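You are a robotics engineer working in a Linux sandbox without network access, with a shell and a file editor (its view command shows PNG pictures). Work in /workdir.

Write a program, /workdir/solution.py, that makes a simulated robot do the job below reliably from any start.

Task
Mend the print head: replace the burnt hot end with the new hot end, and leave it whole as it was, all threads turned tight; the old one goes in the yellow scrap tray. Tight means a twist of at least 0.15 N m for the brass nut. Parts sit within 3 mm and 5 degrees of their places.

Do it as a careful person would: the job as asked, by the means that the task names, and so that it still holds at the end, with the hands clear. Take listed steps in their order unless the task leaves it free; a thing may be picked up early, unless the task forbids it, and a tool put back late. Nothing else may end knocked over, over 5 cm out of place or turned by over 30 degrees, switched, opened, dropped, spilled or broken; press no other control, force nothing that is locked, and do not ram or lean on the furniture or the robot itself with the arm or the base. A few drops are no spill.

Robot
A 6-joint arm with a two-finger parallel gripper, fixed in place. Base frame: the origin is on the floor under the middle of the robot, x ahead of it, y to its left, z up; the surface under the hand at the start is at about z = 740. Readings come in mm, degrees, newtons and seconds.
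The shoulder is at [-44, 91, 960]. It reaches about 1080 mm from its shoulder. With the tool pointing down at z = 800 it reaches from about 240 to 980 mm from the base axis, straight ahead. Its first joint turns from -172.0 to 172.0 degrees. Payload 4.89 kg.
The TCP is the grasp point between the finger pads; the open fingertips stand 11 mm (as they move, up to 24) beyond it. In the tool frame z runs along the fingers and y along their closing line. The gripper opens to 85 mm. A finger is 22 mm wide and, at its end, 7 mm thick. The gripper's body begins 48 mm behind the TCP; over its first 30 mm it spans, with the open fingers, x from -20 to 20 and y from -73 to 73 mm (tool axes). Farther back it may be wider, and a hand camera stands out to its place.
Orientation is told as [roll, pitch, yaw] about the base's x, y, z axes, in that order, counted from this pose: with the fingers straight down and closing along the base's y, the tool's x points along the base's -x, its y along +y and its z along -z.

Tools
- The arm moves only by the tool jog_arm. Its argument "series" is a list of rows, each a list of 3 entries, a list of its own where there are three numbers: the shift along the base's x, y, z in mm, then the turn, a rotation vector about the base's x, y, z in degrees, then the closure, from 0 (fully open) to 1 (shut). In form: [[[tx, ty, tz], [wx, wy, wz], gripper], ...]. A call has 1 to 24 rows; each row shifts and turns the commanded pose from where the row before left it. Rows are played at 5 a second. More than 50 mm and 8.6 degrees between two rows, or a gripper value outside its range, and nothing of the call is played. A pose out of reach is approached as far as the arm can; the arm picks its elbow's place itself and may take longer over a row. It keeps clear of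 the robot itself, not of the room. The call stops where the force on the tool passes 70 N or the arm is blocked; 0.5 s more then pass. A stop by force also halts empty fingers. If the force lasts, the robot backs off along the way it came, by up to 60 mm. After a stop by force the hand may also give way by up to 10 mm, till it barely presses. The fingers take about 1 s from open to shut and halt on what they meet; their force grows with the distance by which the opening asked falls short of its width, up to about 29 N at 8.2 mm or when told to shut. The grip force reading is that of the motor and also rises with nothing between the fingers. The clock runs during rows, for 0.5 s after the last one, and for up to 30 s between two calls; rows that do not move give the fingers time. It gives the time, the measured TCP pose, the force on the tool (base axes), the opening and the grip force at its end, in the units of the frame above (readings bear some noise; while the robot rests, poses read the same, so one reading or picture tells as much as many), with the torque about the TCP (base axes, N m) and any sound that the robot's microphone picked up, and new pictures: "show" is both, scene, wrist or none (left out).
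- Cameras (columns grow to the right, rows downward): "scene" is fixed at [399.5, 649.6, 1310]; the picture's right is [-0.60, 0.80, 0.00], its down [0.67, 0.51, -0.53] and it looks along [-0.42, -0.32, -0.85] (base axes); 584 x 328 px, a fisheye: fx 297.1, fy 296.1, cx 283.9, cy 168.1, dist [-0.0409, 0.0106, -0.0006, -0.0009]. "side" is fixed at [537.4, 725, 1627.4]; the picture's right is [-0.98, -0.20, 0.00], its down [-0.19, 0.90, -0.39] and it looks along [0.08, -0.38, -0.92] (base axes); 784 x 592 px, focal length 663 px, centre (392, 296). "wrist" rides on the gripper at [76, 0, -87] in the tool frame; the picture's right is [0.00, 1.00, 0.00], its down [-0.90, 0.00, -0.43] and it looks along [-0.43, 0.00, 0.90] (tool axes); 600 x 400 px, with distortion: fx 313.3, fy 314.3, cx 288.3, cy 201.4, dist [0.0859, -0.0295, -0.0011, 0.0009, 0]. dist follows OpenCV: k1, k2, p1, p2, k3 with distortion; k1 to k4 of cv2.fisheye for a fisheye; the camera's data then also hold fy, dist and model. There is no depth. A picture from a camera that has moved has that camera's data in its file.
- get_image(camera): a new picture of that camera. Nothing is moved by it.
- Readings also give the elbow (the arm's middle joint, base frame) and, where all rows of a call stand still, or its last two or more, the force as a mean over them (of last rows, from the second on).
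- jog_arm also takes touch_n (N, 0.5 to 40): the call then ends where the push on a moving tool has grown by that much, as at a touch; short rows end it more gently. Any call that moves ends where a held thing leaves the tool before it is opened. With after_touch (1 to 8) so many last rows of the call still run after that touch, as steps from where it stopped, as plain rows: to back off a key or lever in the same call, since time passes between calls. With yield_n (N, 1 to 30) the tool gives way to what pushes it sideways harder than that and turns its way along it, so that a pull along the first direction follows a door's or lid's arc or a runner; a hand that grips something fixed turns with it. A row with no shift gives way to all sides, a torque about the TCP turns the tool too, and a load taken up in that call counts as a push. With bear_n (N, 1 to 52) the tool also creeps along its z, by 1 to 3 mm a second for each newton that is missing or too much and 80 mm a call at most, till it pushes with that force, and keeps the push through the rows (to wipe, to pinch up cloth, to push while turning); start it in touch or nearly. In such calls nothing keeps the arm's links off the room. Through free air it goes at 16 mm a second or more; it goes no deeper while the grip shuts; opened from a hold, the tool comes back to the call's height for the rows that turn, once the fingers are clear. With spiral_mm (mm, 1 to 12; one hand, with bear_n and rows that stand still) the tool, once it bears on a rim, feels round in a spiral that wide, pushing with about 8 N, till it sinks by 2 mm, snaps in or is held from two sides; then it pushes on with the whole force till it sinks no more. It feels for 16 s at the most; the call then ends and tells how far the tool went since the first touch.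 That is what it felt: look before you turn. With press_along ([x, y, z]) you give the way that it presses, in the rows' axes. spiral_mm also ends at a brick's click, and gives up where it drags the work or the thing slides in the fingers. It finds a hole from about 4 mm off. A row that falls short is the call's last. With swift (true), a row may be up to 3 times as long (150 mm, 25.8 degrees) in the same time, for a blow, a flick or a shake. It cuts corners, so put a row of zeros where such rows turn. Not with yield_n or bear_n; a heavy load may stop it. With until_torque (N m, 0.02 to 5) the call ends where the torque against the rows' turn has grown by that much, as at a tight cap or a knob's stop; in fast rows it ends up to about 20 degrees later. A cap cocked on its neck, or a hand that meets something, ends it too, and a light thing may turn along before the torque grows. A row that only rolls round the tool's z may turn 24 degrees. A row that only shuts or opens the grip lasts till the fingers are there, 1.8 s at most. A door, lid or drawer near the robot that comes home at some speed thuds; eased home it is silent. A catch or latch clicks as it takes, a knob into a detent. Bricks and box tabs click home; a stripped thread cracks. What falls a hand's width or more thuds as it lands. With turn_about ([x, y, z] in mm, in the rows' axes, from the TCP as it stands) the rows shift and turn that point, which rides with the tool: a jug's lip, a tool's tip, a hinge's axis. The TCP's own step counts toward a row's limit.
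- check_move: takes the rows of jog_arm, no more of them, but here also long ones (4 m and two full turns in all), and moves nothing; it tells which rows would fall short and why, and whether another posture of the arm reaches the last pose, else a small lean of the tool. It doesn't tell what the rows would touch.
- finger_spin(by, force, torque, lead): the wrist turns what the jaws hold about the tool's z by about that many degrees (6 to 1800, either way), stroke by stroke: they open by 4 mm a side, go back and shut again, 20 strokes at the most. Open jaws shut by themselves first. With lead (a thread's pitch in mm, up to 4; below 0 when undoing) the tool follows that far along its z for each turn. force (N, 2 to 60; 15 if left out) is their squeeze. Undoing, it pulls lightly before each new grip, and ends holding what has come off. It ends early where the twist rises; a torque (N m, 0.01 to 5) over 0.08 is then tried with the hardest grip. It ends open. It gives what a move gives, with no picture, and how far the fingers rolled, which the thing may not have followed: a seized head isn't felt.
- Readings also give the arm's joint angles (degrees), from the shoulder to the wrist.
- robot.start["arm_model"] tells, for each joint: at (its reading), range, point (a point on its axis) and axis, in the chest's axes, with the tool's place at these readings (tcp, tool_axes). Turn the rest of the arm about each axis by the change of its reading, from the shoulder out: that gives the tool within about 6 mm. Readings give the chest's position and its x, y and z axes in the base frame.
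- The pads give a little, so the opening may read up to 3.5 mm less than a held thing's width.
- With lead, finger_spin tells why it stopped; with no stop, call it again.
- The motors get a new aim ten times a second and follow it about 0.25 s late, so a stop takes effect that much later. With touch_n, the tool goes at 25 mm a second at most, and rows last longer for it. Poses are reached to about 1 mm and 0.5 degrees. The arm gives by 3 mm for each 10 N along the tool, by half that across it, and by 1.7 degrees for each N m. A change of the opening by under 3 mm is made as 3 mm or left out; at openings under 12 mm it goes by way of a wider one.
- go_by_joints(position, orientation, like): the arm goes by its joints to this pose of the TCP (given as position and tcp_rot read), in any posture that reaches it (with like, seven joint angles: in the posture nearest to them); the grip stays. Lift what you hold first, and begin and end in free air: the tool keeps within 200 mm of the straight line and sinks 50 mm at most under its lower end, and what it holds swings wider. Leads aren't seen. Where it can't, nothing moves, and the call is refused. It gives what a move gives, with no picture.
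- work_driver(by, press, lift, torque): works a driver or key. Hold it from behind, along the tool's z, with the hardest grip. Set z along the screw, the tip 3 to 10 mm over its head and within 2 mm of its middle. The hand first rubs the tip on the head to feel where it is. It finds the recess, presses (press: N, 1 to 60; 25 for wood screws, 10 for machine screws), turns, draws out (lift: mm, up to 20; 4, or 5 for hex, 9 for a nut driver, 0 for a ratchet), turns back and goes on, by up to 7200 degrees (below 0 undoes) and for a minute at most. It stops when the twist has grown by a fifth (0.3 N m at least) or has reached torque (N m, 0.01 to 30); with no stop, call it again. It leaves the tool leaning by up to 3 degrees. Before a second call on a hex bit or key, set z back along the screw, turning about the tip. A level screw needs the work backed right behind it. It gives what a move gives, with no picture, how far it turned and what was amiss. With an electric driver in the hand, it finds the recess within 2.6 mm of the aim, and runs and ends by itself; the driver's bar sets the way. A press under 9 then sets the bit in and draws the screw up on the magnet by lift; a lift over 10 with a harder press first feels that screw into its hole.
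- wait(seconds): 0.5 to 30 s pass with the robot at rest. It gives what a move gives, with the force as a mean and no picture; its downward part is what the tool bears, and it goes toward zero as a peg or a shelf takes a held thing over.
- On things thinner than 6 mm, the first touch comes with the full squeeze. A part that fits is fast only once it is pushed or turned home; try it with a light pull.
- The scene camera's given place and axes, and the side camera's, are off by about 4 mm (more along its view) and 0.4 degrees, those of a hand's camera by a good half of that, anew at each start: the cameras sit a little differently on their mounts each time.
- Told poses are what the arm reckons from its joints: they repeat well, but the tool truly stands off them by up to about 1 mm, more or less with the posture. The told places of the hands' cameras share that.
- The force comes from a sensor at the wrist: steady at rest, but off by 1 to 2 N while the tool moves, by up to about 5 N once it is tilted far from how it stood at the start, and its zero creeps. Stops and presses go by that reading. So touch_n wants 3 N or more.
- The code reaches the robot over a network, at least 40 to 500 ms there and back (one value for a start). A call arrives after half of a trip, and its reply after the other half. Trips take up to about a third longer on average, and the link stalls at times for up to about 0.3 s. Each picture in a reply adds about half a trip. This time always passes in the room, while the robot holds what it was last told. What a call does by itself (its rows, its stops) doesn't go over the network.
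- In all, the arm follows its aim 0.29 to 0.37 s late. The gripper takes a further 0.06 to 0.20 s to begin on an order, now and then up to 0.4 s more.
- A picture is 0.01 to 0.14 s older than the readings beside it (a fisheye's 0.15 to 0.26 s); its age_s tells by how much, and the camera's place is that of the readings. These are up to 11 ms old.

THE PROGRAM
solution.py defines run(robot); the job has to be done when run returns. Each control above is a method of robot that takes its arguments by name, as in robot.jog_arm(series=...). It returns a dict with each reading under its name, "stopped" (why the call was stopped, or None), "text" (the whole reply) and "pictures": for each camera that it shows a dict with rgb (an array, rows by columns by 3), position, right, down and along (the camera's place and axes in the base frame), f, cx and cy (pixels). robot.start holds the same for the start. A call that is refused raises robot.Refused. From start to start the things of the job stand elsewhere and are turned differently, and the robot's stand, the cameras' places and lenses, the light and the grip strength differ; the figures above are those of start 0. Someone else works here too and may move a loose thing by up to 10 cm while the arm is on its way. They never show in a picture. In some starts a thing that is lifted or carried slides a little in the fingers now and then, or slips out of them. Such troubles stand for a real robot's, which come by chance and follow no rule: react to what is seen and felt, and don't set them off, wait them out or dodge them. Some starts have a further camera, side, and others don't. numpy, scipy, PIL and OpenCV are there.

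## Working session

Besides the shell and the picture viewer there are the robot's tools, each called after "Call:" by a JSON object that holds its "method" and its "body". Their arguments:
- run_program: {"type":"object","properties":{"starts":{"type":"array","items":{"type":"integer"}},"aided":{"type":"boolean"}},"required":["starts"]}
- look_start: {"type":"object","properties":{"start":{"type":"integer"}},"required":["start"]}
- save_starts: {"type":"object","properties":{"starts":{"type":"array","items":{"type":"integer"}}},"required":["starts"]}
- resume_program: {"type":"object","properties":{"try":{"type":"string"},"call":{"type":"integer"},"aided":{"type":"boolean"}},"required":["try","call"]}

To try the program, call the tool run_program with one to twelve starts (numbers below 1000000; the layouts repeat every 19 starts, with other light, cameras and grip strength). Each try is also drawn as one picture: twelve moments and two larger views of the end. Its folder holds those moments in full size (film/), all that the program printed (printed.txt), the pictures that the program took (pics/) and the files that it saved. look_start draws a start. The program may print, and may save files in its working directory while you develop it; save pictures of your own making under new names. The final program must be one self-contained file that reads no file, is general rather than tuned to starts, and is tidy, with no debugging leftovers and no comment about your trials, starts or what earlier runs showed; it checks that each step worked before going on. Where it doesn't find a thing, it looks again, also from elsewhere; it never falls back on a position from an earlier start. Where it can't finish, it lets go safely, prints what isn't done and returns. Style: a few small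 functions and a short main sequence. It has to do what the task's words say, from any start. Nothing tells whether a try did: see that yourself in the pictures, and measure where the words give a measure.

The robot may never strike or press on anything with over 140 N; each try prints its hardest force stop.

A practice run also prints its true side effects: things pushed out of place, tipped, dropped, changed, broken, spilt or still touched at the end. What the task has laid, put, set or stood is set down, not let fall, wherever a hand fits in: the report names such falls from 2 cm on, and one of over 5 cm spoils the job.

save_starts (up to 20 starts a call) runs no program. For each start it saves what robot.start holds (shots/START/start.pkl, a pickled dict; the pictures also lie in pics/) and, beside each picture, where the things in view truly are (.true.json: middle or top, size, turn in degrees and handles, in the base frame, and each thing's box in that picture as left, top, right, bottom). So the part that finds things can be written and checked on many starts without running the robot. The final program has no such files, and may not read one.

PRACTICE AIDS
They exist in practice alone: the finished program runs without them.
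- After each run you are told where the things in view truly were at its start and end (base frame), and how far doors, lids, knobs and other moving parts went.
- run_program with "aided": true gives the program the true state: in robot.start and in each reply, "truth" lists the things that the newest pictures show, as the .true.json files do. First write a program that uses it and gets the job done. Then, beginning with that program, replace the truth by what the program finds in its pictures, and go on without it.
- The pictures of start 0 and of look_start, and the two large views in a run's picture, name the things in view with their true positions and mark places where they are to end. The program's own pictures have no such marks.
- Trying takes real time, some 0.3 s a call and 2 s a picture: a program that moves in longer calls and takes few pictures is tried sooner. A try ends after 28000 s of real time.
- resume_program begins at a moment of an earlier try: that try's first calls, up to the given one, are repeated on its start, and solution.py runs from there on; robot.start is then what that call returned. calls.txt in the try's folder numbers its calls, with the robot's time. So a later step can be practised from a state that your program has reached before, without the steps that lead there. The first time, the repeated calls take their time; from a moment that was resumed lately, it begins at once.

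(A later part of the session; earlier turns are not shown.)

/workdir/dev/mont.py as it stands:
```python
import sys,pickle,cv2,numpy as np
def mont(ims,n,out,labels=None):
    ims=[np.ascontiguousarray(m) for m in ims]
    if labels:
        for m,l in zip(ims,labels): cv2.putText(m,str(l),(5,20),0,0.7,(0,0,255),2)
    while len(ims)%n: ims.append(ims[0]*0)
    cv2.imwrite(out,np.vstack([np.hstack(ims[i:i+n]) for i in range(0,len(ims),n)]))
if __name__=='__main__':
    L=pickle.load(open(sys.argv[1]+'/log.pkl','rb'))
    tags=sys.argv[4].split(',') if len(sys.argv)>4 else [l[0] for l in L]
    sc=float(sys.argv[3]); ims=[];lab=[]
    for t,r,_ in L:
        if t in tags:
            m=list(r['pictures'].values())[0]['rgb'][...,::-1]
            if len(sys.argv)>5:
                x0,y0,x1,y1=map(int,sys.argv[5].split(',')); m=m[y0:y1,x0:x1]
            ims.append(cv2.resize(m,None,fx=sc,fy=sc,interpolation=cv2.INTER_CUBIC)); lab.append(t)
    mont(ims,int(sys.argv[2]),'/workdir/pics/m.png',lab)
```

```bash
cd /workdir; ls runs/026_start106/pics | grep png | tr '\n' ' '; cat dev/src/z_dev.py; cat dev/rl.py; cat dev/build.sh
```

```text
000_scene.png 000_side.png 000_wrist.png 005_wrist.png 008_wrist.png 011_wrist.png 022_wrist.png 025_wrist.png 027_wrist.png 031_wrist.png 035_wrist.png 041_wrist.png 064_wrist.png 067_wrist.png 070_wrist.png 079_wrist.png 084_wrist.png 087_wrist.png 092_wrist.png 098_wrist.png 101_wrist.png 106_wrist.png 109_wrist.png 116_wrist.png 118_wrist.png 123_wrist.png 127_wrist.png 129_wrist.png 140_wrist.png 142_wrist.png 144_wrist.png 147_wrist.png 149_wrist.png 152_wrist.png 157_wrist.png 164_wrist.png 172_wrist.png 175_wrist.png 177_wrist.png 179_wrist.png 181_wrist.png 

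# ================= development logging
import pickle as _pk, time as _tm, sys as _sys, zlib as _zl
_L = {'views': [], 'txt': [], 'truth': {}, 'n': 0, 'ev': [], 'search': [], 'drops': {}}
def _say(*a):
    _L['txt'].append(' '.join(str(x) for x in a))
def _f(m): return f"({m[0,3]:.1f},{m[1,3]:.1f},{m[2,3]:.1f}|{heading(m):.0f} t{slant(m[:3,2]):.0f})"
def _tag(depth=2):
    st = []; f = _sys._getframe(depth)
    while f and f.f_code.co_name != 'run':
        if not f.f_code.co_name.startswith(('_', '<')) and f.f_code.co_name not in ('jog', 'follow', 'move', 'look_from', 'call'): st.append(f.f_code.co_name)
        f = f.f_back
    return '.'.join(st[::-1])
class _Spy:
    def __init__(s, r):
        s.r = r; s.start = r.start; s.Refused = r.Refused; s.last = r.start
        s.rng = np.random.default_rng(_zl.crc32(str(r.start['position']).encode() + r.start['pictures']['wrist']['rgb'].tobytes()[:999]) + DEV.get('seed', 0)) if 'pictures' in r.start and r.start['pictures'] else np.random.default_rng(0)
    def __getattr__(s, name):
        def call(**kw):
            tag = _tag(1); B = _B[0] if _B else None
            if name == 'jog_arm' and B and B.held and DEV.get('drop') and tag.endswith(('travel', 'take_hold')) and len(kw['series']) > 3 and B.arm.width > 5:
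                key = (B.held.name, tag.split('.')[0])
                if _L['drops'].get(key, 0) < DEV.get('most', 1) and s.rng.random() < DEV['drop'] * (0.2 if tag.endswith('take_hold') else 1) and B.held.name.split()[0] in DEV.get('parts', 'brass fan burnt new'):
                    _L['drops'][key] = _L['drops'].get(key, 0) + 1
                    rows = kw['series']; k = int(s.rng.integers(1, len(rows))); c = 1 - (B.arm.width + 8) / 85
                    s.r.jog_arm(series=rows[:max(k - 1, 0)] + [[a, b, c] for a, b, _ in rows[max(k - 1, 0):k + 2]]); _L['n'] += 1
                    kw = dict(series=[[[0, 0, 0], [0, 0, 0], 1.0]] * 2)
                    r = s.r.jog_arm(**kw); _L['n'] += 1; s.last = r
                    _say(_L['n'], '## DROP', key, r['position'], r['width']); _L['ev'].append(f"drop@{_L['n']}")
                    return dict(r, stopped='dev drop')
            r = getattr(s.r, name)(**kw); _L['n'] += 1
            for t in r.get('truth') or []:
                if 'centre' in t and name == 'get_image':
                    o = _L['truth'].get(t['name'])
                    if o and t['name'] in ('spare print head', 'yellow scrap tray', 'spares tray', 'leaflet') and np.linalg.norm(np.subtract(o['centre'], t['centre'])) > 2.5:
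                        _say('   ## MOVED', t['name'], o['centre'], o['yaw'], '->', t['centre'], t['yaw']); _L['ev'].append(f"moved {t['name']}@{_L['n']}")
                    _L['truth'][t['name']] = t
            if name == 'get_image':
                p = {k: v for k, v in r['pictures']['wrist'].items() if k != 'rgb'}
                _L['views'].append(dict(p, n=_L['n'], tag=tag, last={k: v for k, v in s.last.items() if k not in ('pictures', 'truth')}, truth=r.get('truth'), est={t.name: None if t.place is None else t.place.copy() for t in B.bases + B.parts}, known=[t.name for t in B.bases + B.parts if t.place is not None and not t.lost], mount=B.mount.copy(), gains=B.gains, held=B.held and B.held.name, table=B.table))
                _say(_L['n'], tag, 'PIC')
            elif 'position' in r:
                s.last = r
                _say(_L['n'], tag, f"t{r['time']:.0f}", r['position'], r['tcp_rot'], 'F', r['contact_force'], 'w', r['width'], ('STOP ' + r['stopped'][:70]) if r['stopped'] else '', ('rolled %s' % r.get('fingers rolled')) if name == 'finger_spin' else '')
                if r['stopped'] and 'left the tool' in r['stopped']: _L['ev'].append(f"slip@{_L['n']}"); _say('   ## SLIP', B.held and B.held.name)
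                if 'spiral_mm' in kw: _L['ev'].append(f"spiral {B.held.name.split()[0]}")
            return r
        return call
_B = []
_init, _judge, _run, _search, _hints, _choose, _hold, _look = Bench.__init__, judge, run, search, Bench.hints, choose_grasp, check_hold, Bench.look
def _i(self, robot): _init(self, robot); _B.append(self)
Bench.__init__ = _i
def _lk(self):
    v = _look(self); v.index = len(_L['views']) - 1; return v
Bench.look = _lk
def _true(thing, place):
    t = _L['truth'].get({'print head': 'spare print head', 'scrap tray': 'yellow scrap tray'}.get(thing.name, thing.name))
    if not t: return ''
    d = apply(place, thing.shape.centre) - t['centre']
    return f"true yaw {t['yaw']-90:.0f} t{t['tilt']} err {np.round(d, 1).tolist()}"
def judge(views, shape, guess, *a, **k):
    out = place, q = _judge(views, shape, guess, *a, **k)
    if len(views) == 1:
        thing = [t for t in _B[0].bases + _B[0].parts if t.shape is shape][0]
        _say('      judge', thing.name, _f(place), f"q {q:.2f} moved {gap(place, guess):.1f}", _true(thing, place))
    return out
def search(views, shape, spot, scene, table):
    B = _B[0]; part = [p for p in B.parts if p.shape is shape][0]; t0 = _tm.process_time()
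    both = list(_search(views, shape, spot, scene, table)); out = both[::-1] if both[1][1] > 1.25 * both[0][1] else both
    _L['search'].append(dict(views=[v.index for v in views], part=part.name, spot=spot, table=table, found=out, truth=_L['truth'].get(part.name), scene={t.name: t.place.copy() for t in B.bases + B.parts if t.place is not None and not t.lost}))
    _say('   ## search', len(_L['search']) - 1, part.name, _f(out[0][0]), 'q', [round(float(o[1]), 2) for o in out[:3]], _true(part, out[0][0]), f"{_tm.process_time()-t0:.0f}s")
    return both
_fl = Bench.find_leaflet
def _l(self):
    _fl(self); t = _L['truth'].get('leaflet'); p = self.leaflet.place
    if p is None: _L['ev'].append('NO LEAFLET')
    elif t:
        P = pose((*t['centre'][:2], self.table), t['yaw'] - 90) @ pose((96.5, 0, 0))
        if gap(P, p) > 8 or angle_between(P, p) > 2: _L['ev'].append(f'leaflet err {gap(P, p):.0f} {angle_between(P, p):.0f}')
Bench.find_leaflet = _l
def _h(self, part, view):
    for spot in _hints(self, part, view):
        t = _L['truth'].get(part.name); _say('      hint', _f(spot), t and t['centre']); yield spot
Bench.hints = _h
def choose_grasp(bench, part):
    t0 = _tm.process_time(); g, w, o, st = _choose(bench, part); c, up = best_side(part, g, w, part.place[2, :3])
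    _say('   ## grasp', part.name, 'w', w, o, f"tilt {slant(-(part.place @ g)[:3, 2]):.0f} cost {c:.0f} up {np.round(up, 1).tolist()} laytilt {slant(-g[:3, 2], up):.0f} {_tm.process_time()-t0:.0f}s"); return g, w, o, st
def check_hold(bench, view):
    _hold(bench, view); off = bench.in_hand @ bench.held.grip
    _say('      hold', bench.held.name, np.round(off[:3, 3], 1).tolist(), np.round(turn_between(np.eye(4), off), 1).tolist(), _true(bench.held, view.tool @ bench.in_hand))
def _state(B):
    keep = ('place', 'lost', 'on_head')
    return dict(n=_L['n'], things={t.name: {k: getattr(t, k) for k in keep if hasattr(t, k)} for t in B.bases + B.parts + (B.leaflet,)}, makeshift=B.makeshift, table=B.table, mount=B.mount, gains=B.gains, bare=np.packbits(B.bare),
                held=B.held and B.held.name, in_hand=B.in_hand, held_width=B.held_width, arm={k: v for k, v in vars(B.arm).items() if k not in ('robot', 'reading')}, reading={k: v for k, v in B.arm.reading.items() if k not in ('pictures', 'truth')}, truth=dict(_L['truth']))
def restore(S, robot=None):
    real = Arm.__init__; Arm.__init__ = lambda s, r: None; B = Bench(robot); Arm.__init__ = real
    vars(B.arm).update(S['arm'], robot=robot, reading=robot.start if robot else S['reading'])
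    B.makeshift = S.get('makeshift', False)
    for t in B.bases + B.parts + (B.leaflet,):
        vars(t).update(S['things'].get(t.name, {}))
        if t.name == S['held']: B.held = t
    for k in ('table', 'mount', 'gains', 'in_hand', 'held_width'): setattr(B, k, S[k])
    B.bare = np.unpackbits(S['bare'])[:B.bare.size].reshape(B.bare.shape) > 0; _L['truth'] = dict(S['truth'])
    return B
def _keep(f):
    def _w(bench, *a, **k):
        _L.setdefault('states', []).append(dict(_state(bench), at=f.__name__, part=a[0].name if a and isinstance(a[0], Thing) else bench.held and bench.held.name)); return f(bench, *a, **k)
    return _w
grab, set_down, insert, withdraw, choose_grasp = map(_keep, (grab, set_down, insert, withdraw, choose_grasp))
def run(robot):
    t0 = _tm.process_time(); spy = _Spy(robot)
    try: (DEV.get('run') or _run)(spy)
    finally:
        open('dev.txt', 'w').write('\n'.join(_L['txt']) + '\n'); _pk.dump(_L['views'], open('views.pkl', 'wb')); _pk.dump(_L['search'], open('search.pkl', 'wb')); _pk.dump(_L.get('states'), open('states.pkl', 'wb'))
        print(f"t {spy.last['time']:.0f} cpu {_tm.process_time()-t0:.0f} pics {len(_L['views'])}", ' '.join(_L['ev']))
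import pickle,cv2,numpy as np,glob,sys,time
from mont import mont
exec(''.join(open(f).read() for f in sorted(glob.glob('/workdir/dev/src/[a-e]_*.py'))))
np.set_printoptions(precision=2,suppress=True,linewidth=200)
def tool_pose(r):
    a,b,c=r['tcp_rot']; return pose(r['position'],c,b,a)@DOWN
def recs(run):
    L=pickle.load(open(f'/workdir/runs/{run}/views.pkl','rb'))
    F=[f for f in sorted(glob.glob(f'/workdir/runs/{run}/pics/*_wrist.png')) if not f.endswith('000_wrist.png')]
    if len(F)!=len(L): print('pics',len(F),len(L))
    for p,f in zip(L,F): p['file']=f
    return L
def V(p,mount=None,gains=None):
    q=dict(p,rgb=cv2.imread(p['file'])[...,::-1].copy())
    return View(q,tool_pose(p['last']),p['last']['width'],p['mount'] if mount is None else mount,gains if gains is not None else p['gains'] if p['gains'] is not None else white_balance(q['rgb']))
def overlay(v,scene,scale=2,crop=None,hand=False,size=None,only=None):
    m=np.clip(v.image[...,::-1]-20,0,255); m=cv2.resize((255*(m/255.)**0.7).astype(np.uint8),None,fx=scale,fy=scale,interpolation=cv2.INTER_CUBIC)
    def dot(uv,c):
        for u in (uv+0.5)*scale-0.5: cv2.circle(m,(int(u[0]*16),int(u[1]*16)),12,c,-1,cv2.LINE_AA,4)
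    for i,(s,p) in enumerate(scene[:only]):
        e=edges_of(v,s,p,scene[:i]+scene[i+1:],3)
        if e is None: continue
        uv=v.project(apply(p,e[0])); good=(e[3]*(abs(e[2])<1)).max(1)>0.15
        dot(uv[good],(0,255,0)); dot(uv[~good],(255,0,255))
    if hand:
        s,p=v.hand; pts,_,_=s.outline(apply(np.linalg.inv(p),v.eye),2); dot(v.project(apply(p,pts)),(255,255,0))
    if size:
        s,p=scene[0]; c=v.project(apply(p,s.corners.mean(0))).astype(int); x=np.clip(c[0]-size//2,0,600-size); y=np.clip(c[1]-size//2,0,400-size); crop=(x,y,x+size,y+size)
    if crop: m=m[crop[1]*scale:crop[3]*scale,crop[0]*scale:crop[2]*scale]
    return m

def load_state(run,at=None,k=-1):
    src=open('/workdir/dev/src/z_dev.py').read(); g=globals(); g.setdefault('_L',{})
    exec(src[src.index('def restore'):src.index('def _keep')],g)
    S=[s for s in pickle.load(open(f'/workdir/runs/{run}/states.pkl','rb')) if at in (None,s['at'])][k]
    return restore(S),S
SHAPES={'print head':HEAD,'scrap tray':SCRAP_TRAY,'spares tray':SPARES_TRAY,'brass nut':NUT,'fan shroud':SHROUD,'burnt hot end':BURNT,'leaflet':LEAFLET,'new hot end':NEW}
_rc={}
def case(run,k):
    if run not in _rc: _rc[run]=recs(run),pickle.load(open(f'/workdir/runs/{run}/search.pkl','rb'))
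    L,S=_rc[run]; s=dict(S[k]); s['V']=[V(L[i]) for i in s['views']]; s['shape']=SHAPES[s['part']]; s['S']=[(SHAPES[n],p) for n,p in s['scene'].items()]
    return s
def crop(v,img,c,half,size=250):
    u=v.project(np.array(c,float)); h=half*313/np.linalg.norm(v.eye-c); k=size/(2*h)
    M=np.array([[k,0,size/2-k*u[0]],[0,k,size/2-k*u[1]]])
    return cv2.warpAffine(img,M,(size,size),flags=cv2.INTER_LINEAR),M
def rgb8(v): return (255*(np.clip(v.image[...,::-1]-20,0,255)/255.)**0.7).astype(np.uint8)
def draw(v,m,M,shape,place,scene,col=(0,255,0)):
    e=edges_of(v,shape,place,scene,3)
    if e is None: return
    good=(e[3]*(abs(e[2])<1)).max(1)>0.15
    for u,g in zip(v.project(apply(place,e[0]))@M[:,:2].T+M[:,2],good): cv2.circle(m,(int(u[0]*16),int(u[1]*16)),14,col if g else (255,0,255),-1,cv2.LINE_AA,4)
#!/bin/bash
# build.sh final | build.sh "dict(...)" [extra file]
cd /workdir/dev/src; cat a_*.py b_*.py c_*.py d_*.py e_*.py > /workdir/solution.py
if [ "$1" != final ]; then cat z_dev.py >> /workdir/solution.py; echo "DEV = ${1:-{\}}" >> /workdir/solution.py; [ -n "$2" ] && cat $2 >> /workdir/solution.py; fi
python3 -c "import ast;ast.parse(open('/workdir/solution.py').read())" && wc -l /workdir/solution.py
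```

```bash
cd /workdir; cat dev/mont.py; cat dev/src/c_arm.py; python3 - <<'E'
import cv2,glob,numpy as np
F=sorted(glob.glob('runs/026_start106/pics/*_wrist.png'))
F=[f for f in F if int(f.split('/')[-1][:3])>=106][:20]
ims=[]
for f in F:
    m=cv2.resize(cv2.imread(f),(360,240)); cv2.putText(m,f.split('/')[-1][:3],(5,20),0,0.7,(0,255,255),2); ims.append(m)
while len(ims)%4: ims.append(ims[0]*0)
cv2.imwrite('/tmp/m.png',np.vstack([np.hstack(ims[i:i+4]) for i in range(0,len(ims),4)]))
E
```

```text
import sys,pickle,cv2,numpy as np
def mont(ims,n,out,labels=None):
    ims=[np.ascontiguousarray(m) for m in ims]
    if labels:
        for m,l in zip(ims,labels): cv2.putText(m,str(l),(5,20),0,0.7,(0,0,255),2)
    while len(ims)%n: ims.append(ims[0]*0)
    cv2.imwrite(out,np.vstack([np.hstack(ims[i:i+n]) for i in range(0,len(ims),n)]))
if __name__=='__main__':
    L=pickle.load(open(sys.argv[1]+'/log.pkl','rb'))
    tags=sys.argv[4].split(',') if len(sys.argv)>4 else [l[0] for l in L]
    sc=float(sys.argv[3]); ims=[];lab=[]
    for t,r,_ in L:
        if t in tags:
            m=list(r['pictures'].values())[0]['rgb'][...,::-1]
            if len(sys.argv)>5:
                x0,y0,x1,y1=map(int,sys.argv[5].split(',')); m=m[y0:y1,x0:x1]
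            ims.append(cv2.resize(m,None,fx=sc,fy=sc,interpolation=cv2.INTER_CUBIC)); lab.append(t)
    mont(ims,int(sys.argv[2]),'/workdir/pics/m.png',lab)


# ---------------------------------------------------------------- moving

FULL_WIDTH = 85.0
WAIST = np.array([60.0, 0.0])   # the first joint's axis
LINK_GIRTH = 80 * unit(np.array([(0, 0, -1)] + post(0, 0, 1, (-2, -0.7, 0), 12)))   # its lower half
STILL = [(np.zeros(3), np.zeros(3))] * 2


def bearing(matrix):
    x, y = matrix[:2, 3] - WAIST
    return np.degrees(np.arctan2(y, x))


def within_reach(matrix):
    """An upright pose of the tool, drawn towards the robot if the arm would have to stretch for it."""
    matrix, out = matrix.copy(), matrix[:2, 3] - WAIST
    reach = np.hypot(100 + np.sqrt(760 ** 2 - (matrix[2, 3] - 718) ** 2), 130)
    matrix[:2, 3] = WAIST + unit(out) * min(np.linalg.norm(out), reach)
    return matrix


class Arm:
    """Straight moves of the tool, the fingers' opening and the arm's geometry."""

    def __init__(self, robot):
        self.robot, self.reading = robot, robot.start
        model = robot.start["arm_model"]
        self.real = np.ptp(model["range"], axis=1) > 0
        self.limits, self.axes = np.array(model["range"])[self.real], np.array(model["axis"])[self.real]
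        self.pivots = np.array(model["point"])[self.real] + robot.start["chest position"]
        self.first_joints, self.first_tool = self.joints, self.tool
        self.opening, self.blocks = self.width, 0

    @property
    def tool(self):
        roll, pitch, yaw = self.reading["tcp_rot"]
        return pose(self.reading["position"], yaw, pitch, roll) @ DOWN

    @property
    def joints(self):
        return np.array(self.reading["joint angles"])[self.real]

    @property
    def width(self):
        return self.reading["width"]

    @property
    def stop(self):
        """Why the last move ended early, if it did."""
        return self.reading["stopped"] or ""

    def skeleton(self, joints):
        """The joints' places and the tool's pose at these joint angles."""
        turns = rotation(self.axes * (joints - self.first_joints)[:, None])
        moved, places = np.eye(4), []
        for pivot, turn in zip(self.pivots, turns):
            places.append(apply(moved, pivot))
            moved = moved @ placed(turn, pivot - turn @ pivot)
        return np.array(places), moved @ self.first_tool

    def posture(self, target):
        """The joint angles that come nearest to a pose of the tool."""
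        swing, guess = bearing(target) - bearing(self.first_tool), self.first_joints.copy()
        guess[[0, -1]] += swing, swing - heading(target) + heading(self.first_tool)
        joints = least_squares(lambda angles: ((self.skeleton(angles)[1] - target)[:3] * [200, 200, 200, 1]).ravel(),
                               guess, method="lm", max_nfev=150).x
        return np.append(joints[:-1], wrapped(joints[-1]))

    def reaches(self, target):
        joints = self.posture(target)
        spare = np.minimum(joints - self.limits[:, 0], self.limits[:, 1] - joints)
        return gap(self.skeleton(joints)[1], target) < 1 and spare.min() > 3

    def underside(self, target, skip=8):
        """Points on the underside of the arm's links at a pose of the tool, from that far along them on."""
        places = self.skeleton(self.posture(target))[0]
        spine = np.vstack([np.linspace(start, end, 12) for start, end in zip(places[1:], places[2:])])[skip:-4]
        return (spine[:, None] + LINK_GIRTH).reshape(-1, 3)

    def way(self, target, step):
        """Poses from here to the target, turning the way that keeps the last joint in its range."""
        start, change = self.tool, self.posture(target) - self.joints
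        yaw = change[0] - change[-1]
        yaw += wrapped(heading(target) - heading(start) - yaw)
        first, last = (turn_between(pose(yaw=heading(end)) @ DOWN, end) for end in (start, target))
        count = int(max(gap(start, target) / step, (abs(yaw) + np.linalg.norm(last - first)) / 8)) + 2
        return [placed(rotation(first + share * (last - first)), (start + share * (target - start))[:3, 3])
                @ pose(yaw=heading(start) + share * yaw) @ DOWN for share in np.linspace(0, 1, count)]

    def jog(self, steps, **options):
        """Play (shift, turn) steps; tells whether all of them ran."""
        closure = float(np.clip(1 - self.opening / FULL_WIDTH, 0, 1))
        for first in range(0, len(steps), 24):
            rows = [[shift.tolist(), turn.tolist(), closure] for shift, turn in steps[first:first + 24]]
            self.reading = self.robot.jog_arm(series=rows, **options)
            if "blocked" in self.stop:
                self.blocks += 1
                if self.blocks == 4:
                    raise Failure("the arm keeps meeting something")
            if self.stop:
                return False
        return True

    def follow(self, poses, step, **options):
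        steps = []
        for start, end in zip([self.tool] + poses, poses):
            count = int(gap(start, end) / step) + 1
            steps += [((end - start)[:3, 3] / count, turn_between(start, end) / count)] * count
        return self.jog(steps, **options)

    def move(self, target, step=25.0, **options):
        return self.follow(self.way(target, step)[1:], step, **options)

    def settle(self, target):
        """Move to a pose nearby and take out what is left of the error; tells whether the tool is there."""
        for _ in range(3):
            if gap(self.tool, target) < 0.7 and angle_between(self.tool, target) < 0.7:
                break
            if not self.move(target, step=15):
                return False
        return gap(self.tool, target) < 2

    def feel(self, target, step=3.0):
        """Move gently towards the target; tells how far short of it the move ended."""
        way = unit((target - self.tool)[:3, 3])
        self.move(target, step, touch_n=4)
        return (target - self.tool)[:3, 3] @ way

    def set_width(self, width):
        self.opening = width
        self.jog(STILL)

    def spin(self, by, **options):
        """Turn the nut between the fingers; tells why that stopped, if it did."""
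        self.reading = self.robot.finger_spin(by=by, force=20, lead=float(np.sign(by)), **options)
        self.opening = self.width
        return self.stop
```

View /tmp/m.png

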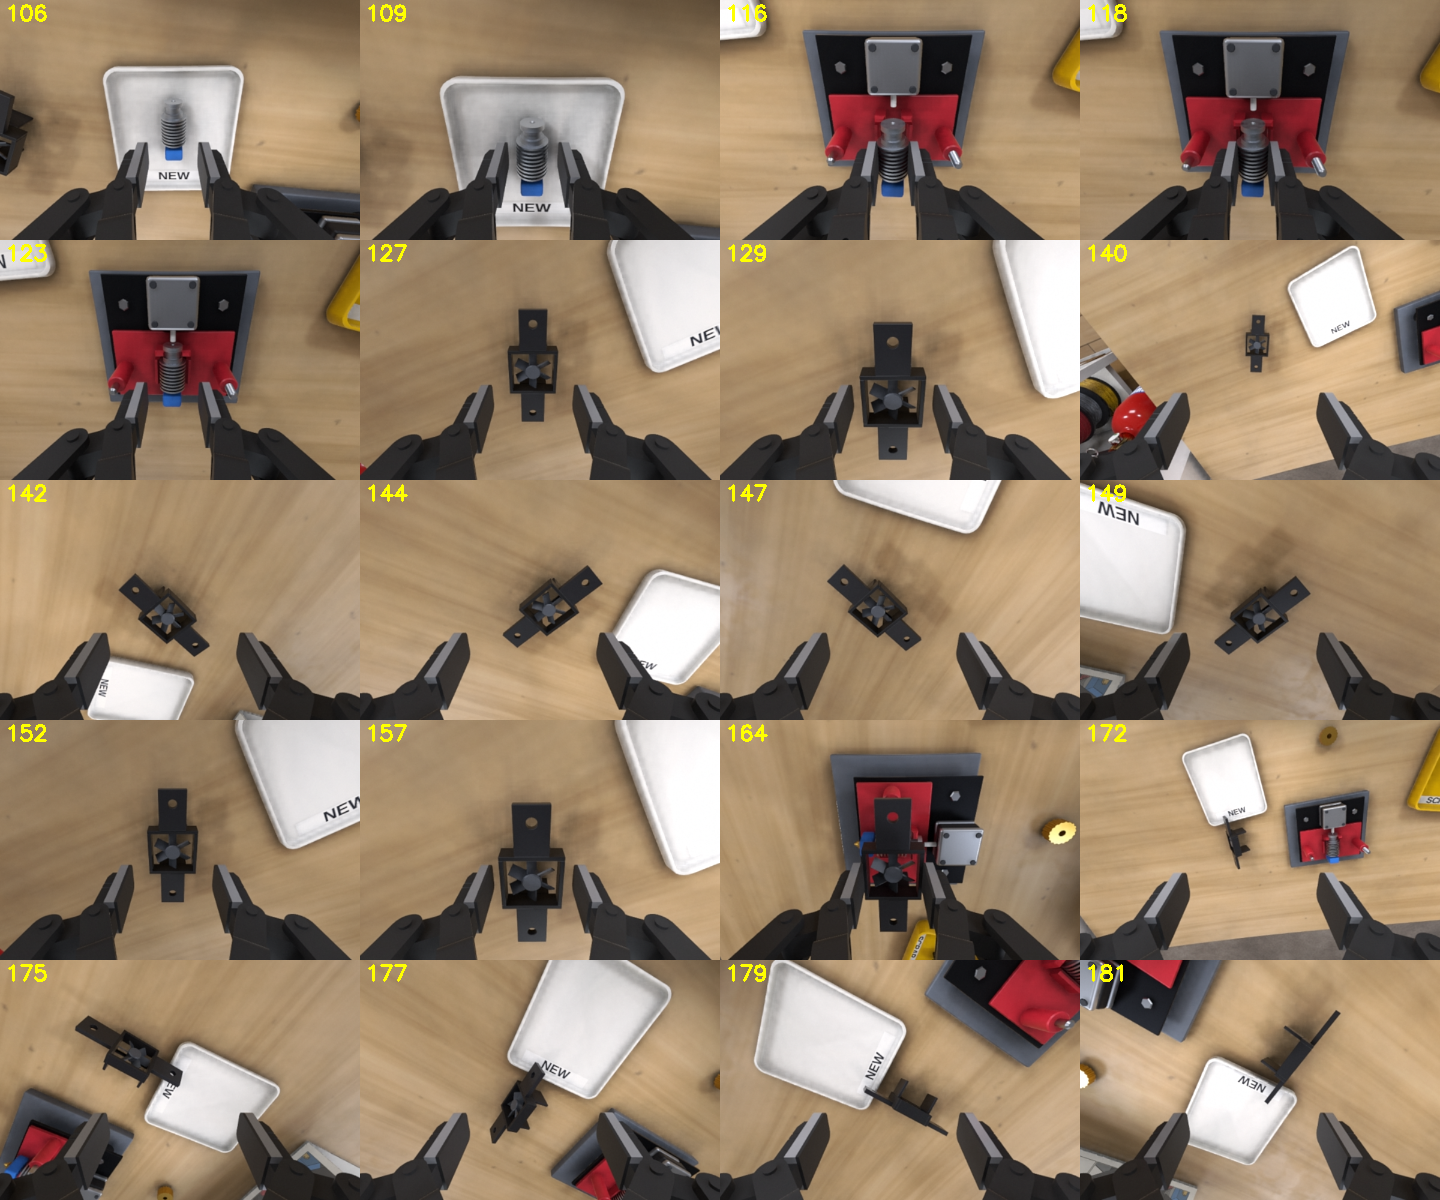

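```bash
cd /workdir; cat > solution.py <<'E'
def run(robot):
    print(robot.start["text"][:900])
    for t in robot.start.get("truth") or []: print(t.get('name'), t.get('centre'), t.get('tilt'))
E
```

```text
(no output)
```

Call:
{"method": "resume_program", "body": {"try": "026_start106", "call": 141, "aided": true}}

```text
start 106: the program ran to its end; ended at 490 s after 0 calls; force stops 0; side effects: none; picture: runs/027_start106/film.png
truly, at the start (base frame, mm): spare print head middle [692.0, 630.0, 780.0], turned 136.0 degrees; new hot end middle [722.0, 421.0, 755.0], turned 142.0 degrees; fan shroud middle [701.0, 639.0, 795.0], turned 136.0 degrees; brass nut middle [670.0, 669.0, 819.0], turned 136.0 degrees; burnt hot end middle [703.0, 642.0, 787.0], turned 136.0 degrees; yellow scrap tray top [491.0, 724.0, 744.0], turned 122.0 degrees; leaflet middle [417.0, 372.0, 873.0], turned 139.0 degrees
truly, at the end (base frame, mm): spare print head middle [692.0, 630.0, 780.0], turned 136.0 degrees; new hot end middle [704.0, 642.0, 787.0], turned 135.0 degrees; fan shroud middle [802.0, 502.0, 758.0], turned 46.0 degrees; brass nut middle [576.0, 517.0, 747.0], turned -146.0 degrees; burnt hot end middle [490.0, 724.0, 755.0], turned 149.0 degrees; yellow scrap tray top [491.0, 724.0, 744.0], turned 122.0 degrees; spares tray middle [727.0, 428.0, 746.0], turned 142.0 degrees; yellow scrap tray middle [491.0, 724.0, 752.0], turned 122.0 degrees; leaflet middle [417.0, 372.0, 873.0], turned 139.0 degrees
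time: 489.7
position: [760.8, 506.9, 826.4]
tcp_rot: [-0.3, -0.4, 87.7]
contact_force: [-0.8, -0.1, -0.2]
torque: [0.02, -0.09, -0.01]
width: 11.9
finger_force: 0.9
joint angles: [26.9, 61.2, 0.0, 43.2, 104.9, 89.8, -60.8]
elbow: [389.0, 175.1, 1164.8]
joints allow a turn about the tool's z of: [230.0, -110.0]
chest position: [-0.0, 0.1, 960.1]
chest axes: [[1.0, 0.0, 0.0], [0.0, 1.0, -0.0001], [0.0, 0.0001, 1.0]]
stopped in row 12: the held thing left the tool; the commanded pose is now the measured one
spare print head [692.0, 630.0, 780.0] 0
new hot end [704.0, 642.0, 787.0] 0
fan shroud [802.0, 502.0, 758.0] 68
brass nut [576.0, 517.0, 747.0] 0
burnt hot end [490.0, 724.0, 755.0] 0
yellow scrap tray None None
spares tray [727.0, 428.0, 746.0] 0
yellow scrap tray [491.0, 724.0, 752.0] 0
leaflet [417.0, 372.0, 873.0] 0
```

```bash
cd /workdir; dev/build.sh final; cat runs/026_start106/pics/175_wrist.json; echo; cat dev/src/a_shapes.py
```

```text
1350 /workdir/solution.py
{"position": [855.9, 446.7, 943.1], "right": [-0.204, -0.9789, 0.008], "down": [-0.8834, 0.1876, 0.4293], "along": [-0.4219, 0.0805, -0.9031], "f": 313.3, "cx": 288.3, "cy": 201.4, "fy": 314.3, "dist": [0.0859, -0.0295, -0.0011, 0.0009, 0], "model": "radial", "age_s": 0.091}
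"""Replace the burnt hot end of a print head with the new one.

The wrist camera finds every part by fitting a solid model to the picture's edges; the fingers
move each part with guarded approaches, and each step is checked before the next begins.
Lengths are in mm, angles in degrees, poses are 4 x 4 matrices in the base frame.
"""
from dataclasses import dataclass
from functools import lru_cache
from itertools import chain, islice, product
from operator import itemgetter

import cv2
import numpy as np
from scipy.ndimage import gaussian_filter, map_coordinates
from scipy.optimize import least_squares
from scipy.spatial import ConvexHull
from scipy.spatial.transform import Rotation


class Failure(Exception):
    """The job cannot go on."""


# ---------------------------------------------------------------- poses

def placed(turn, position=(0, 0, 0)):
    matrix = np.eye(4)
    matrix[:3, :3], matrix[:3, 3] = turn, position
    return matrix


def pose(position=(0, 0, 0), yaw=0.0, pitch=0.0, roll=0.0):
    return placed(Rotation.from_euler("xyz", [roll, pitch, yaw], degrees=True).as_matrix(), position)


def rotation(vectors):
    return Rotation.from_rotvec(vectors, degrees=True).as_matrix()


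def aligning(first, second):
    """A turn that brings one direction onto another."""
    return placed(Rotation.align_vectors([second], [first])[0].as_matrix())


DOWN = pose(pitch=180)
inverse = np.linalg.inv


def nudge(step):
    """A small move, given as three shifts and three turns."""
    return pose(step[:3], step[5], step[4], step[3])


def raised(matrix, height):
    return pose((0, 0, height)) @ matrix


def at_height(matrix, z):
    return raised(matrix, z - matrix[2, 3])


def apply(matrix, points):
    return np.asarray(points, float) @ matrix[:3, :3].T + matrix[:3, 3]


def unit(vectors):
    return vectors / (np.linalg.norm(vectors, axis=-1, keepdims=True) + 1e-9)


def heading(matrix):
    return np.degrees(np.arctan2(-matrix[0, 1], matrix[1, 1]))


def wrapped(angle, period=360):
    return (angle + period / 2) % period - period / 2


def turn_between(start, end):
    return Rotation.from_matrix(end[:3, :3] @ start[:3, :3].T).as_rotvec(degrees=True)


def angle_between(start, end):
    return np.linalg.norm(turn_between(start, end))


def gap(first, second, axes=3):
    return np.linalg.norm((first - second)[:axes, 3])


def slant(direction, upright=(0, 0, 1)):
    return np.degrees(np.arccos(np.clip(direction @ np.transpose(upright), -1, 1)))


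def grid(*ranges):
    return np.stack(np.meshgrid(*ranges), -1)


# ---------------------------------------------------------------- models of the things

COLOURS = {
    "wood": (205, 170, 120), "finger": (58, 54, 49), "grey": (84, 85, 86), "black": (26, 25, 25),
    "red": (135, 38, 41), "steel": (150, 147, 141), "dark": (52, 49, 47), "brass": (155, 118, 42),
    "bore": (47, 33, 16), "blue": (60, 115, 195), "fins": (115, 113, 108), "burnt": (46, 37, 31),
    "white": (215, 212, 202), "yellow": (220, 170, 20),
}
WOOD, FINGER = 0, 1
BLACK_LEVEL = 20.0
PAINTS = np.array(list(COLOURS.values())) + BLACK_LEVEL
OPPONENTS = np.array([[0.2, 0.2, 0.2], [1, -1, 0], [0.5, 0.5, -1]]).T
TONES = np.log(PAINTS) @ OPPONENTS


def post(x, y, radius, zs, sides=16):
    return [(x + radius * np.cos(a), y + radius * np.sin(a), z)
            for a in np.arange(sides) * 2 * np.pi / sides for z in zs]


def rod(xs, radius, z=0.0):
    return [(x, y, z + h) for y, h, x in post(0, 0, radius, xs)]


def box(xs, ys, zs, corner=0.0):
    if not corner:
        return [(x, y, z) for x in xs for y in ys for z in zs]
    return [point for x in (xs[0] + corner, xs[1] - corner) for y in (ys[0] + corner, ys[1] - corner)
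            for point in post(x, y, corner, zs, 12)]


class Shape:
    """A rigid thing made of convex solids, each given as its colour and its corners."""

    def __init__(self, *solids):
        self.colours = np.array([list(COLOURS).index(colour) for colour, _ in solids])
        self.corners = np.vstack([corners for _, corners in solids])
        self.spans = np.cumsum([len(corners) for _, corners in solids])[:-1]
        self.centre = (self.corners.min(0) + self.corners.max(0)) / 2
        self.radius = np.linalg.norm(self.corners - self.centre, axis=1).max()
        self.planes, self.triangles, edges = [], [], []
        for colour, (_, corners) in zip(self.colours, solids):
            hull = ConvexHull(corners)
            self.planes.append(np.unique(hull.equations.round(5), axis=0).astype(np.float32))
            self.triangles.extend(hull.points[hull.simplices])
            for (i, k), j in np.ndenumerate(hull.neighbors):
                if i < j and hull.equations[i, :3] @ hull.equations[j, :3] < 0.9999:
                    edges.append((hull.points[np.delete(hull.simplices[i], k)], hull.equations[[i, j]], colour))
        self.ends, self.faces, self.edge_colours = (np.array(column) for column in zip(*edges))

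    def skin(self, spacing):
        """Points spread over the solids' faces."""
        shares = np.random.default_rng(0).dirichlet([0.6] * 3, 200)
        points = np.vstack([self.corners, *(shares @ np.array(self.triangles))])
        return points[np.unique((points / spacing).round() @ [1, 1e3, 1e6], return_index=True)[1]]

    def distance(self, points):
        """About how far points lie outside; below zero within."""
        return np.min([(points @ planes[:, :3].T + planes[:, 3]).max(-1) for planes in self.planes], axis=0)

    def outline(self, eye, spacing):
        """Points on the solids' contours as seen from eye, with their outward directions and colours."""
        facing = self.faces @ np.append(eye, 1) > 0
        edges = np.flatnonzero(facing[:, 0] != facing[:, 1])
        along = self.ends[edges, 1] - self.ends[edges, 0]
        lengths = np.linalg.norm(along, axis=1)
        marks = np.arange(spacing / 2, lengths.sum() - 1e-6, spacing)
        which = np.searchsorted(lengths.cumsum(), marks)
        edges, along = edges[which], along[which]
        points = self.ends[edges, 1] - unit(along) * (lengths.cumsum()[which] - marks)[:, None]
        outward = unit(np.cross(along, points - eye))
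        outward *= np.sign((outward * self.faces[edges, :, :3].sum(1)).sum(1))[:, None]
        return points, outward, self.edge_colours[edges]


def hot_end(block, metal, nozzle):
    return Shape((block, box((16.8, 26.8), (-7.7, 7.7), (-10.3, 10.3))), (nozzle, rod([28], 3.4) + rod([33.6], 0.7)),
                 (metal, rod((-13, 13.2), 11.2)), (metal, rod((-16.3, -13), 8)), (metal, rod((-22.6, -16.3), 6.3)),
                 (metal, rod((-26.4, -22.6), 8)))


def tray(colour, height):
    rim, foot = box((-65, 65), (-57.5, 57.5), [height], 12), box((-62, 62), (-54.5, 54.5), [0], 12)
    walls = [[point for point in rim + foot if side * point[axis] > limit]
             for axis, limit in ((0, 58), (1, 51)) for side in (-1, 1)]
    return Shape(*[(colour, solid) for solid in walls + [foot + box((-62, 62), (-54.5, 54.5), [4], 12)]])


def tip_length(width):
    """How far the fingertips stand beyond the TCP at this opening."""
    return float(np.interp(width, [0, 12, 25, 35, 42, 59, 72, 85], [23.7, 24.1, 23.7, 23, 22, 19.1, 15.5, 10.6]))


@lru_cache
def fingers(width):
    """The gripper at this opening, in the tool frame."""
    tip, solids = tip_length(width), []
    for side in (-1, 1):
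        def across(*offsets):
            return [side * (width / 2 + offset) for offset in offsets]
        solids += [
            box((-11, 11), across(0, 8), (tip - 39, tip)),
            box((-7, 7), across(5, 13), (tip - 9, tip - 6)) + box((-12, 12), across(2, 20), (tip - 58, tip - 44)),
            box((-15, 15), across(10, 36), (tip - 58, tip - 50)) + box((-19, 19), (side * 10, side * 70), (-80, -65))]
    return Shape(*[("finger", solid) for solid in solids])


# The head's origin lies on the table midway between its posts; x points to the nozzle, y to the nut.
HEAD = Shape(
    ("grey", box((-79.6, 55.2), (-72.3, 72.3), (0, 13.1))),
    ("black", box((-76.9, 32.6), (-55.7, 55.7), (27.7, 32.1))),
    ("red", box((-33.5, 29.4), (-51.7, 51.7), (32.1, 36.4))),
    ("steel", box((-75.7, -40.7), (-17.6, 17.6), (32.1, 39.1), 3)),
    ("black", box((-75.2, -41.2), (-17.1, 17.1), (39.1, 53.3), 3)),
    ("steel", box((-75.7, -40.7), (-17.6, 17.6), (53.3, 55.3), 3)),
    *[("dark", post(x, y, 2.3, (55.3, 57.4), 8)) for x in (-71.4, -45.2) for y in (-13.1, 13.1)],
    *[("steel", post(-55.4, y, 3.8, (32.1, 34.9), 8)) for y in (-40.4, 40.4)],
    ("white", rod((-40.7, -29.7), 2.1, 47)),
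    *[("red", box(xs, (side * inner, side * 14.7), (36.4, top)))
      for side in (-1, 1) for xs, inner, top in (((-12, 12), 11.5, 45.3), ((-22, -17), 6.5, 50))],
    *[("red", post(0, y, 6.9, (36.4, 66.6))) for y in (-43.1, 43.1)],
    ("steel", post(0, -43.1, 2.8, (66.6, 75.9), 8)),
    ("steel", post(0, 43.1, 2.8, (66.6, 80.2), 8)))
SHROUD = Shape(
    ("dark", box((-21, 21), (-21, 21), (20.2, 33))),
    ("dark", box((-10.9, 10.9), (-54.1, 54.1), (28.3, 33))),
    *[("dark", box((-12.8, 12.8), (side * 18.3, side * 21), (0, 20.2))) for side in (-1, 1)])
NUT = Shape(("brass", post(0, 0, 12.4, (4.2, 14), 20)), ("brass", post(0, 0, 7, (0, 4.2))),
            ("bore", post(0, 0, 3.2, (-0.05, 14.05), 12)))
NEW = hot_end("blue", "fins", "brass")
BURNT = hot_end("burnt", "burnt", "burnt")
SCRAP_TRAY = tray("yellow", 25)
SPARES_TRAY = tray("white", 12)
LEAFLET = Shape(("white", box((-3, 0), (-210, 210), [0]) + box((-153, -150), (-210, 210), [265])))
# What stands behind the fingers, in the tool frame: the palm, the camera, a box opposite it and the wrist.
HAND = Shape(("finger", box((-20, 20), (-38, 38), (-78, -48))), ("finger", box((52, 100), (-25, 25), (-125, -72))),
             ("finger", box((-64, 0), (-25, 25), (-135, -85))), ("finger", post(0, 0, 42, (-200, -82)))).skin(8)
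```

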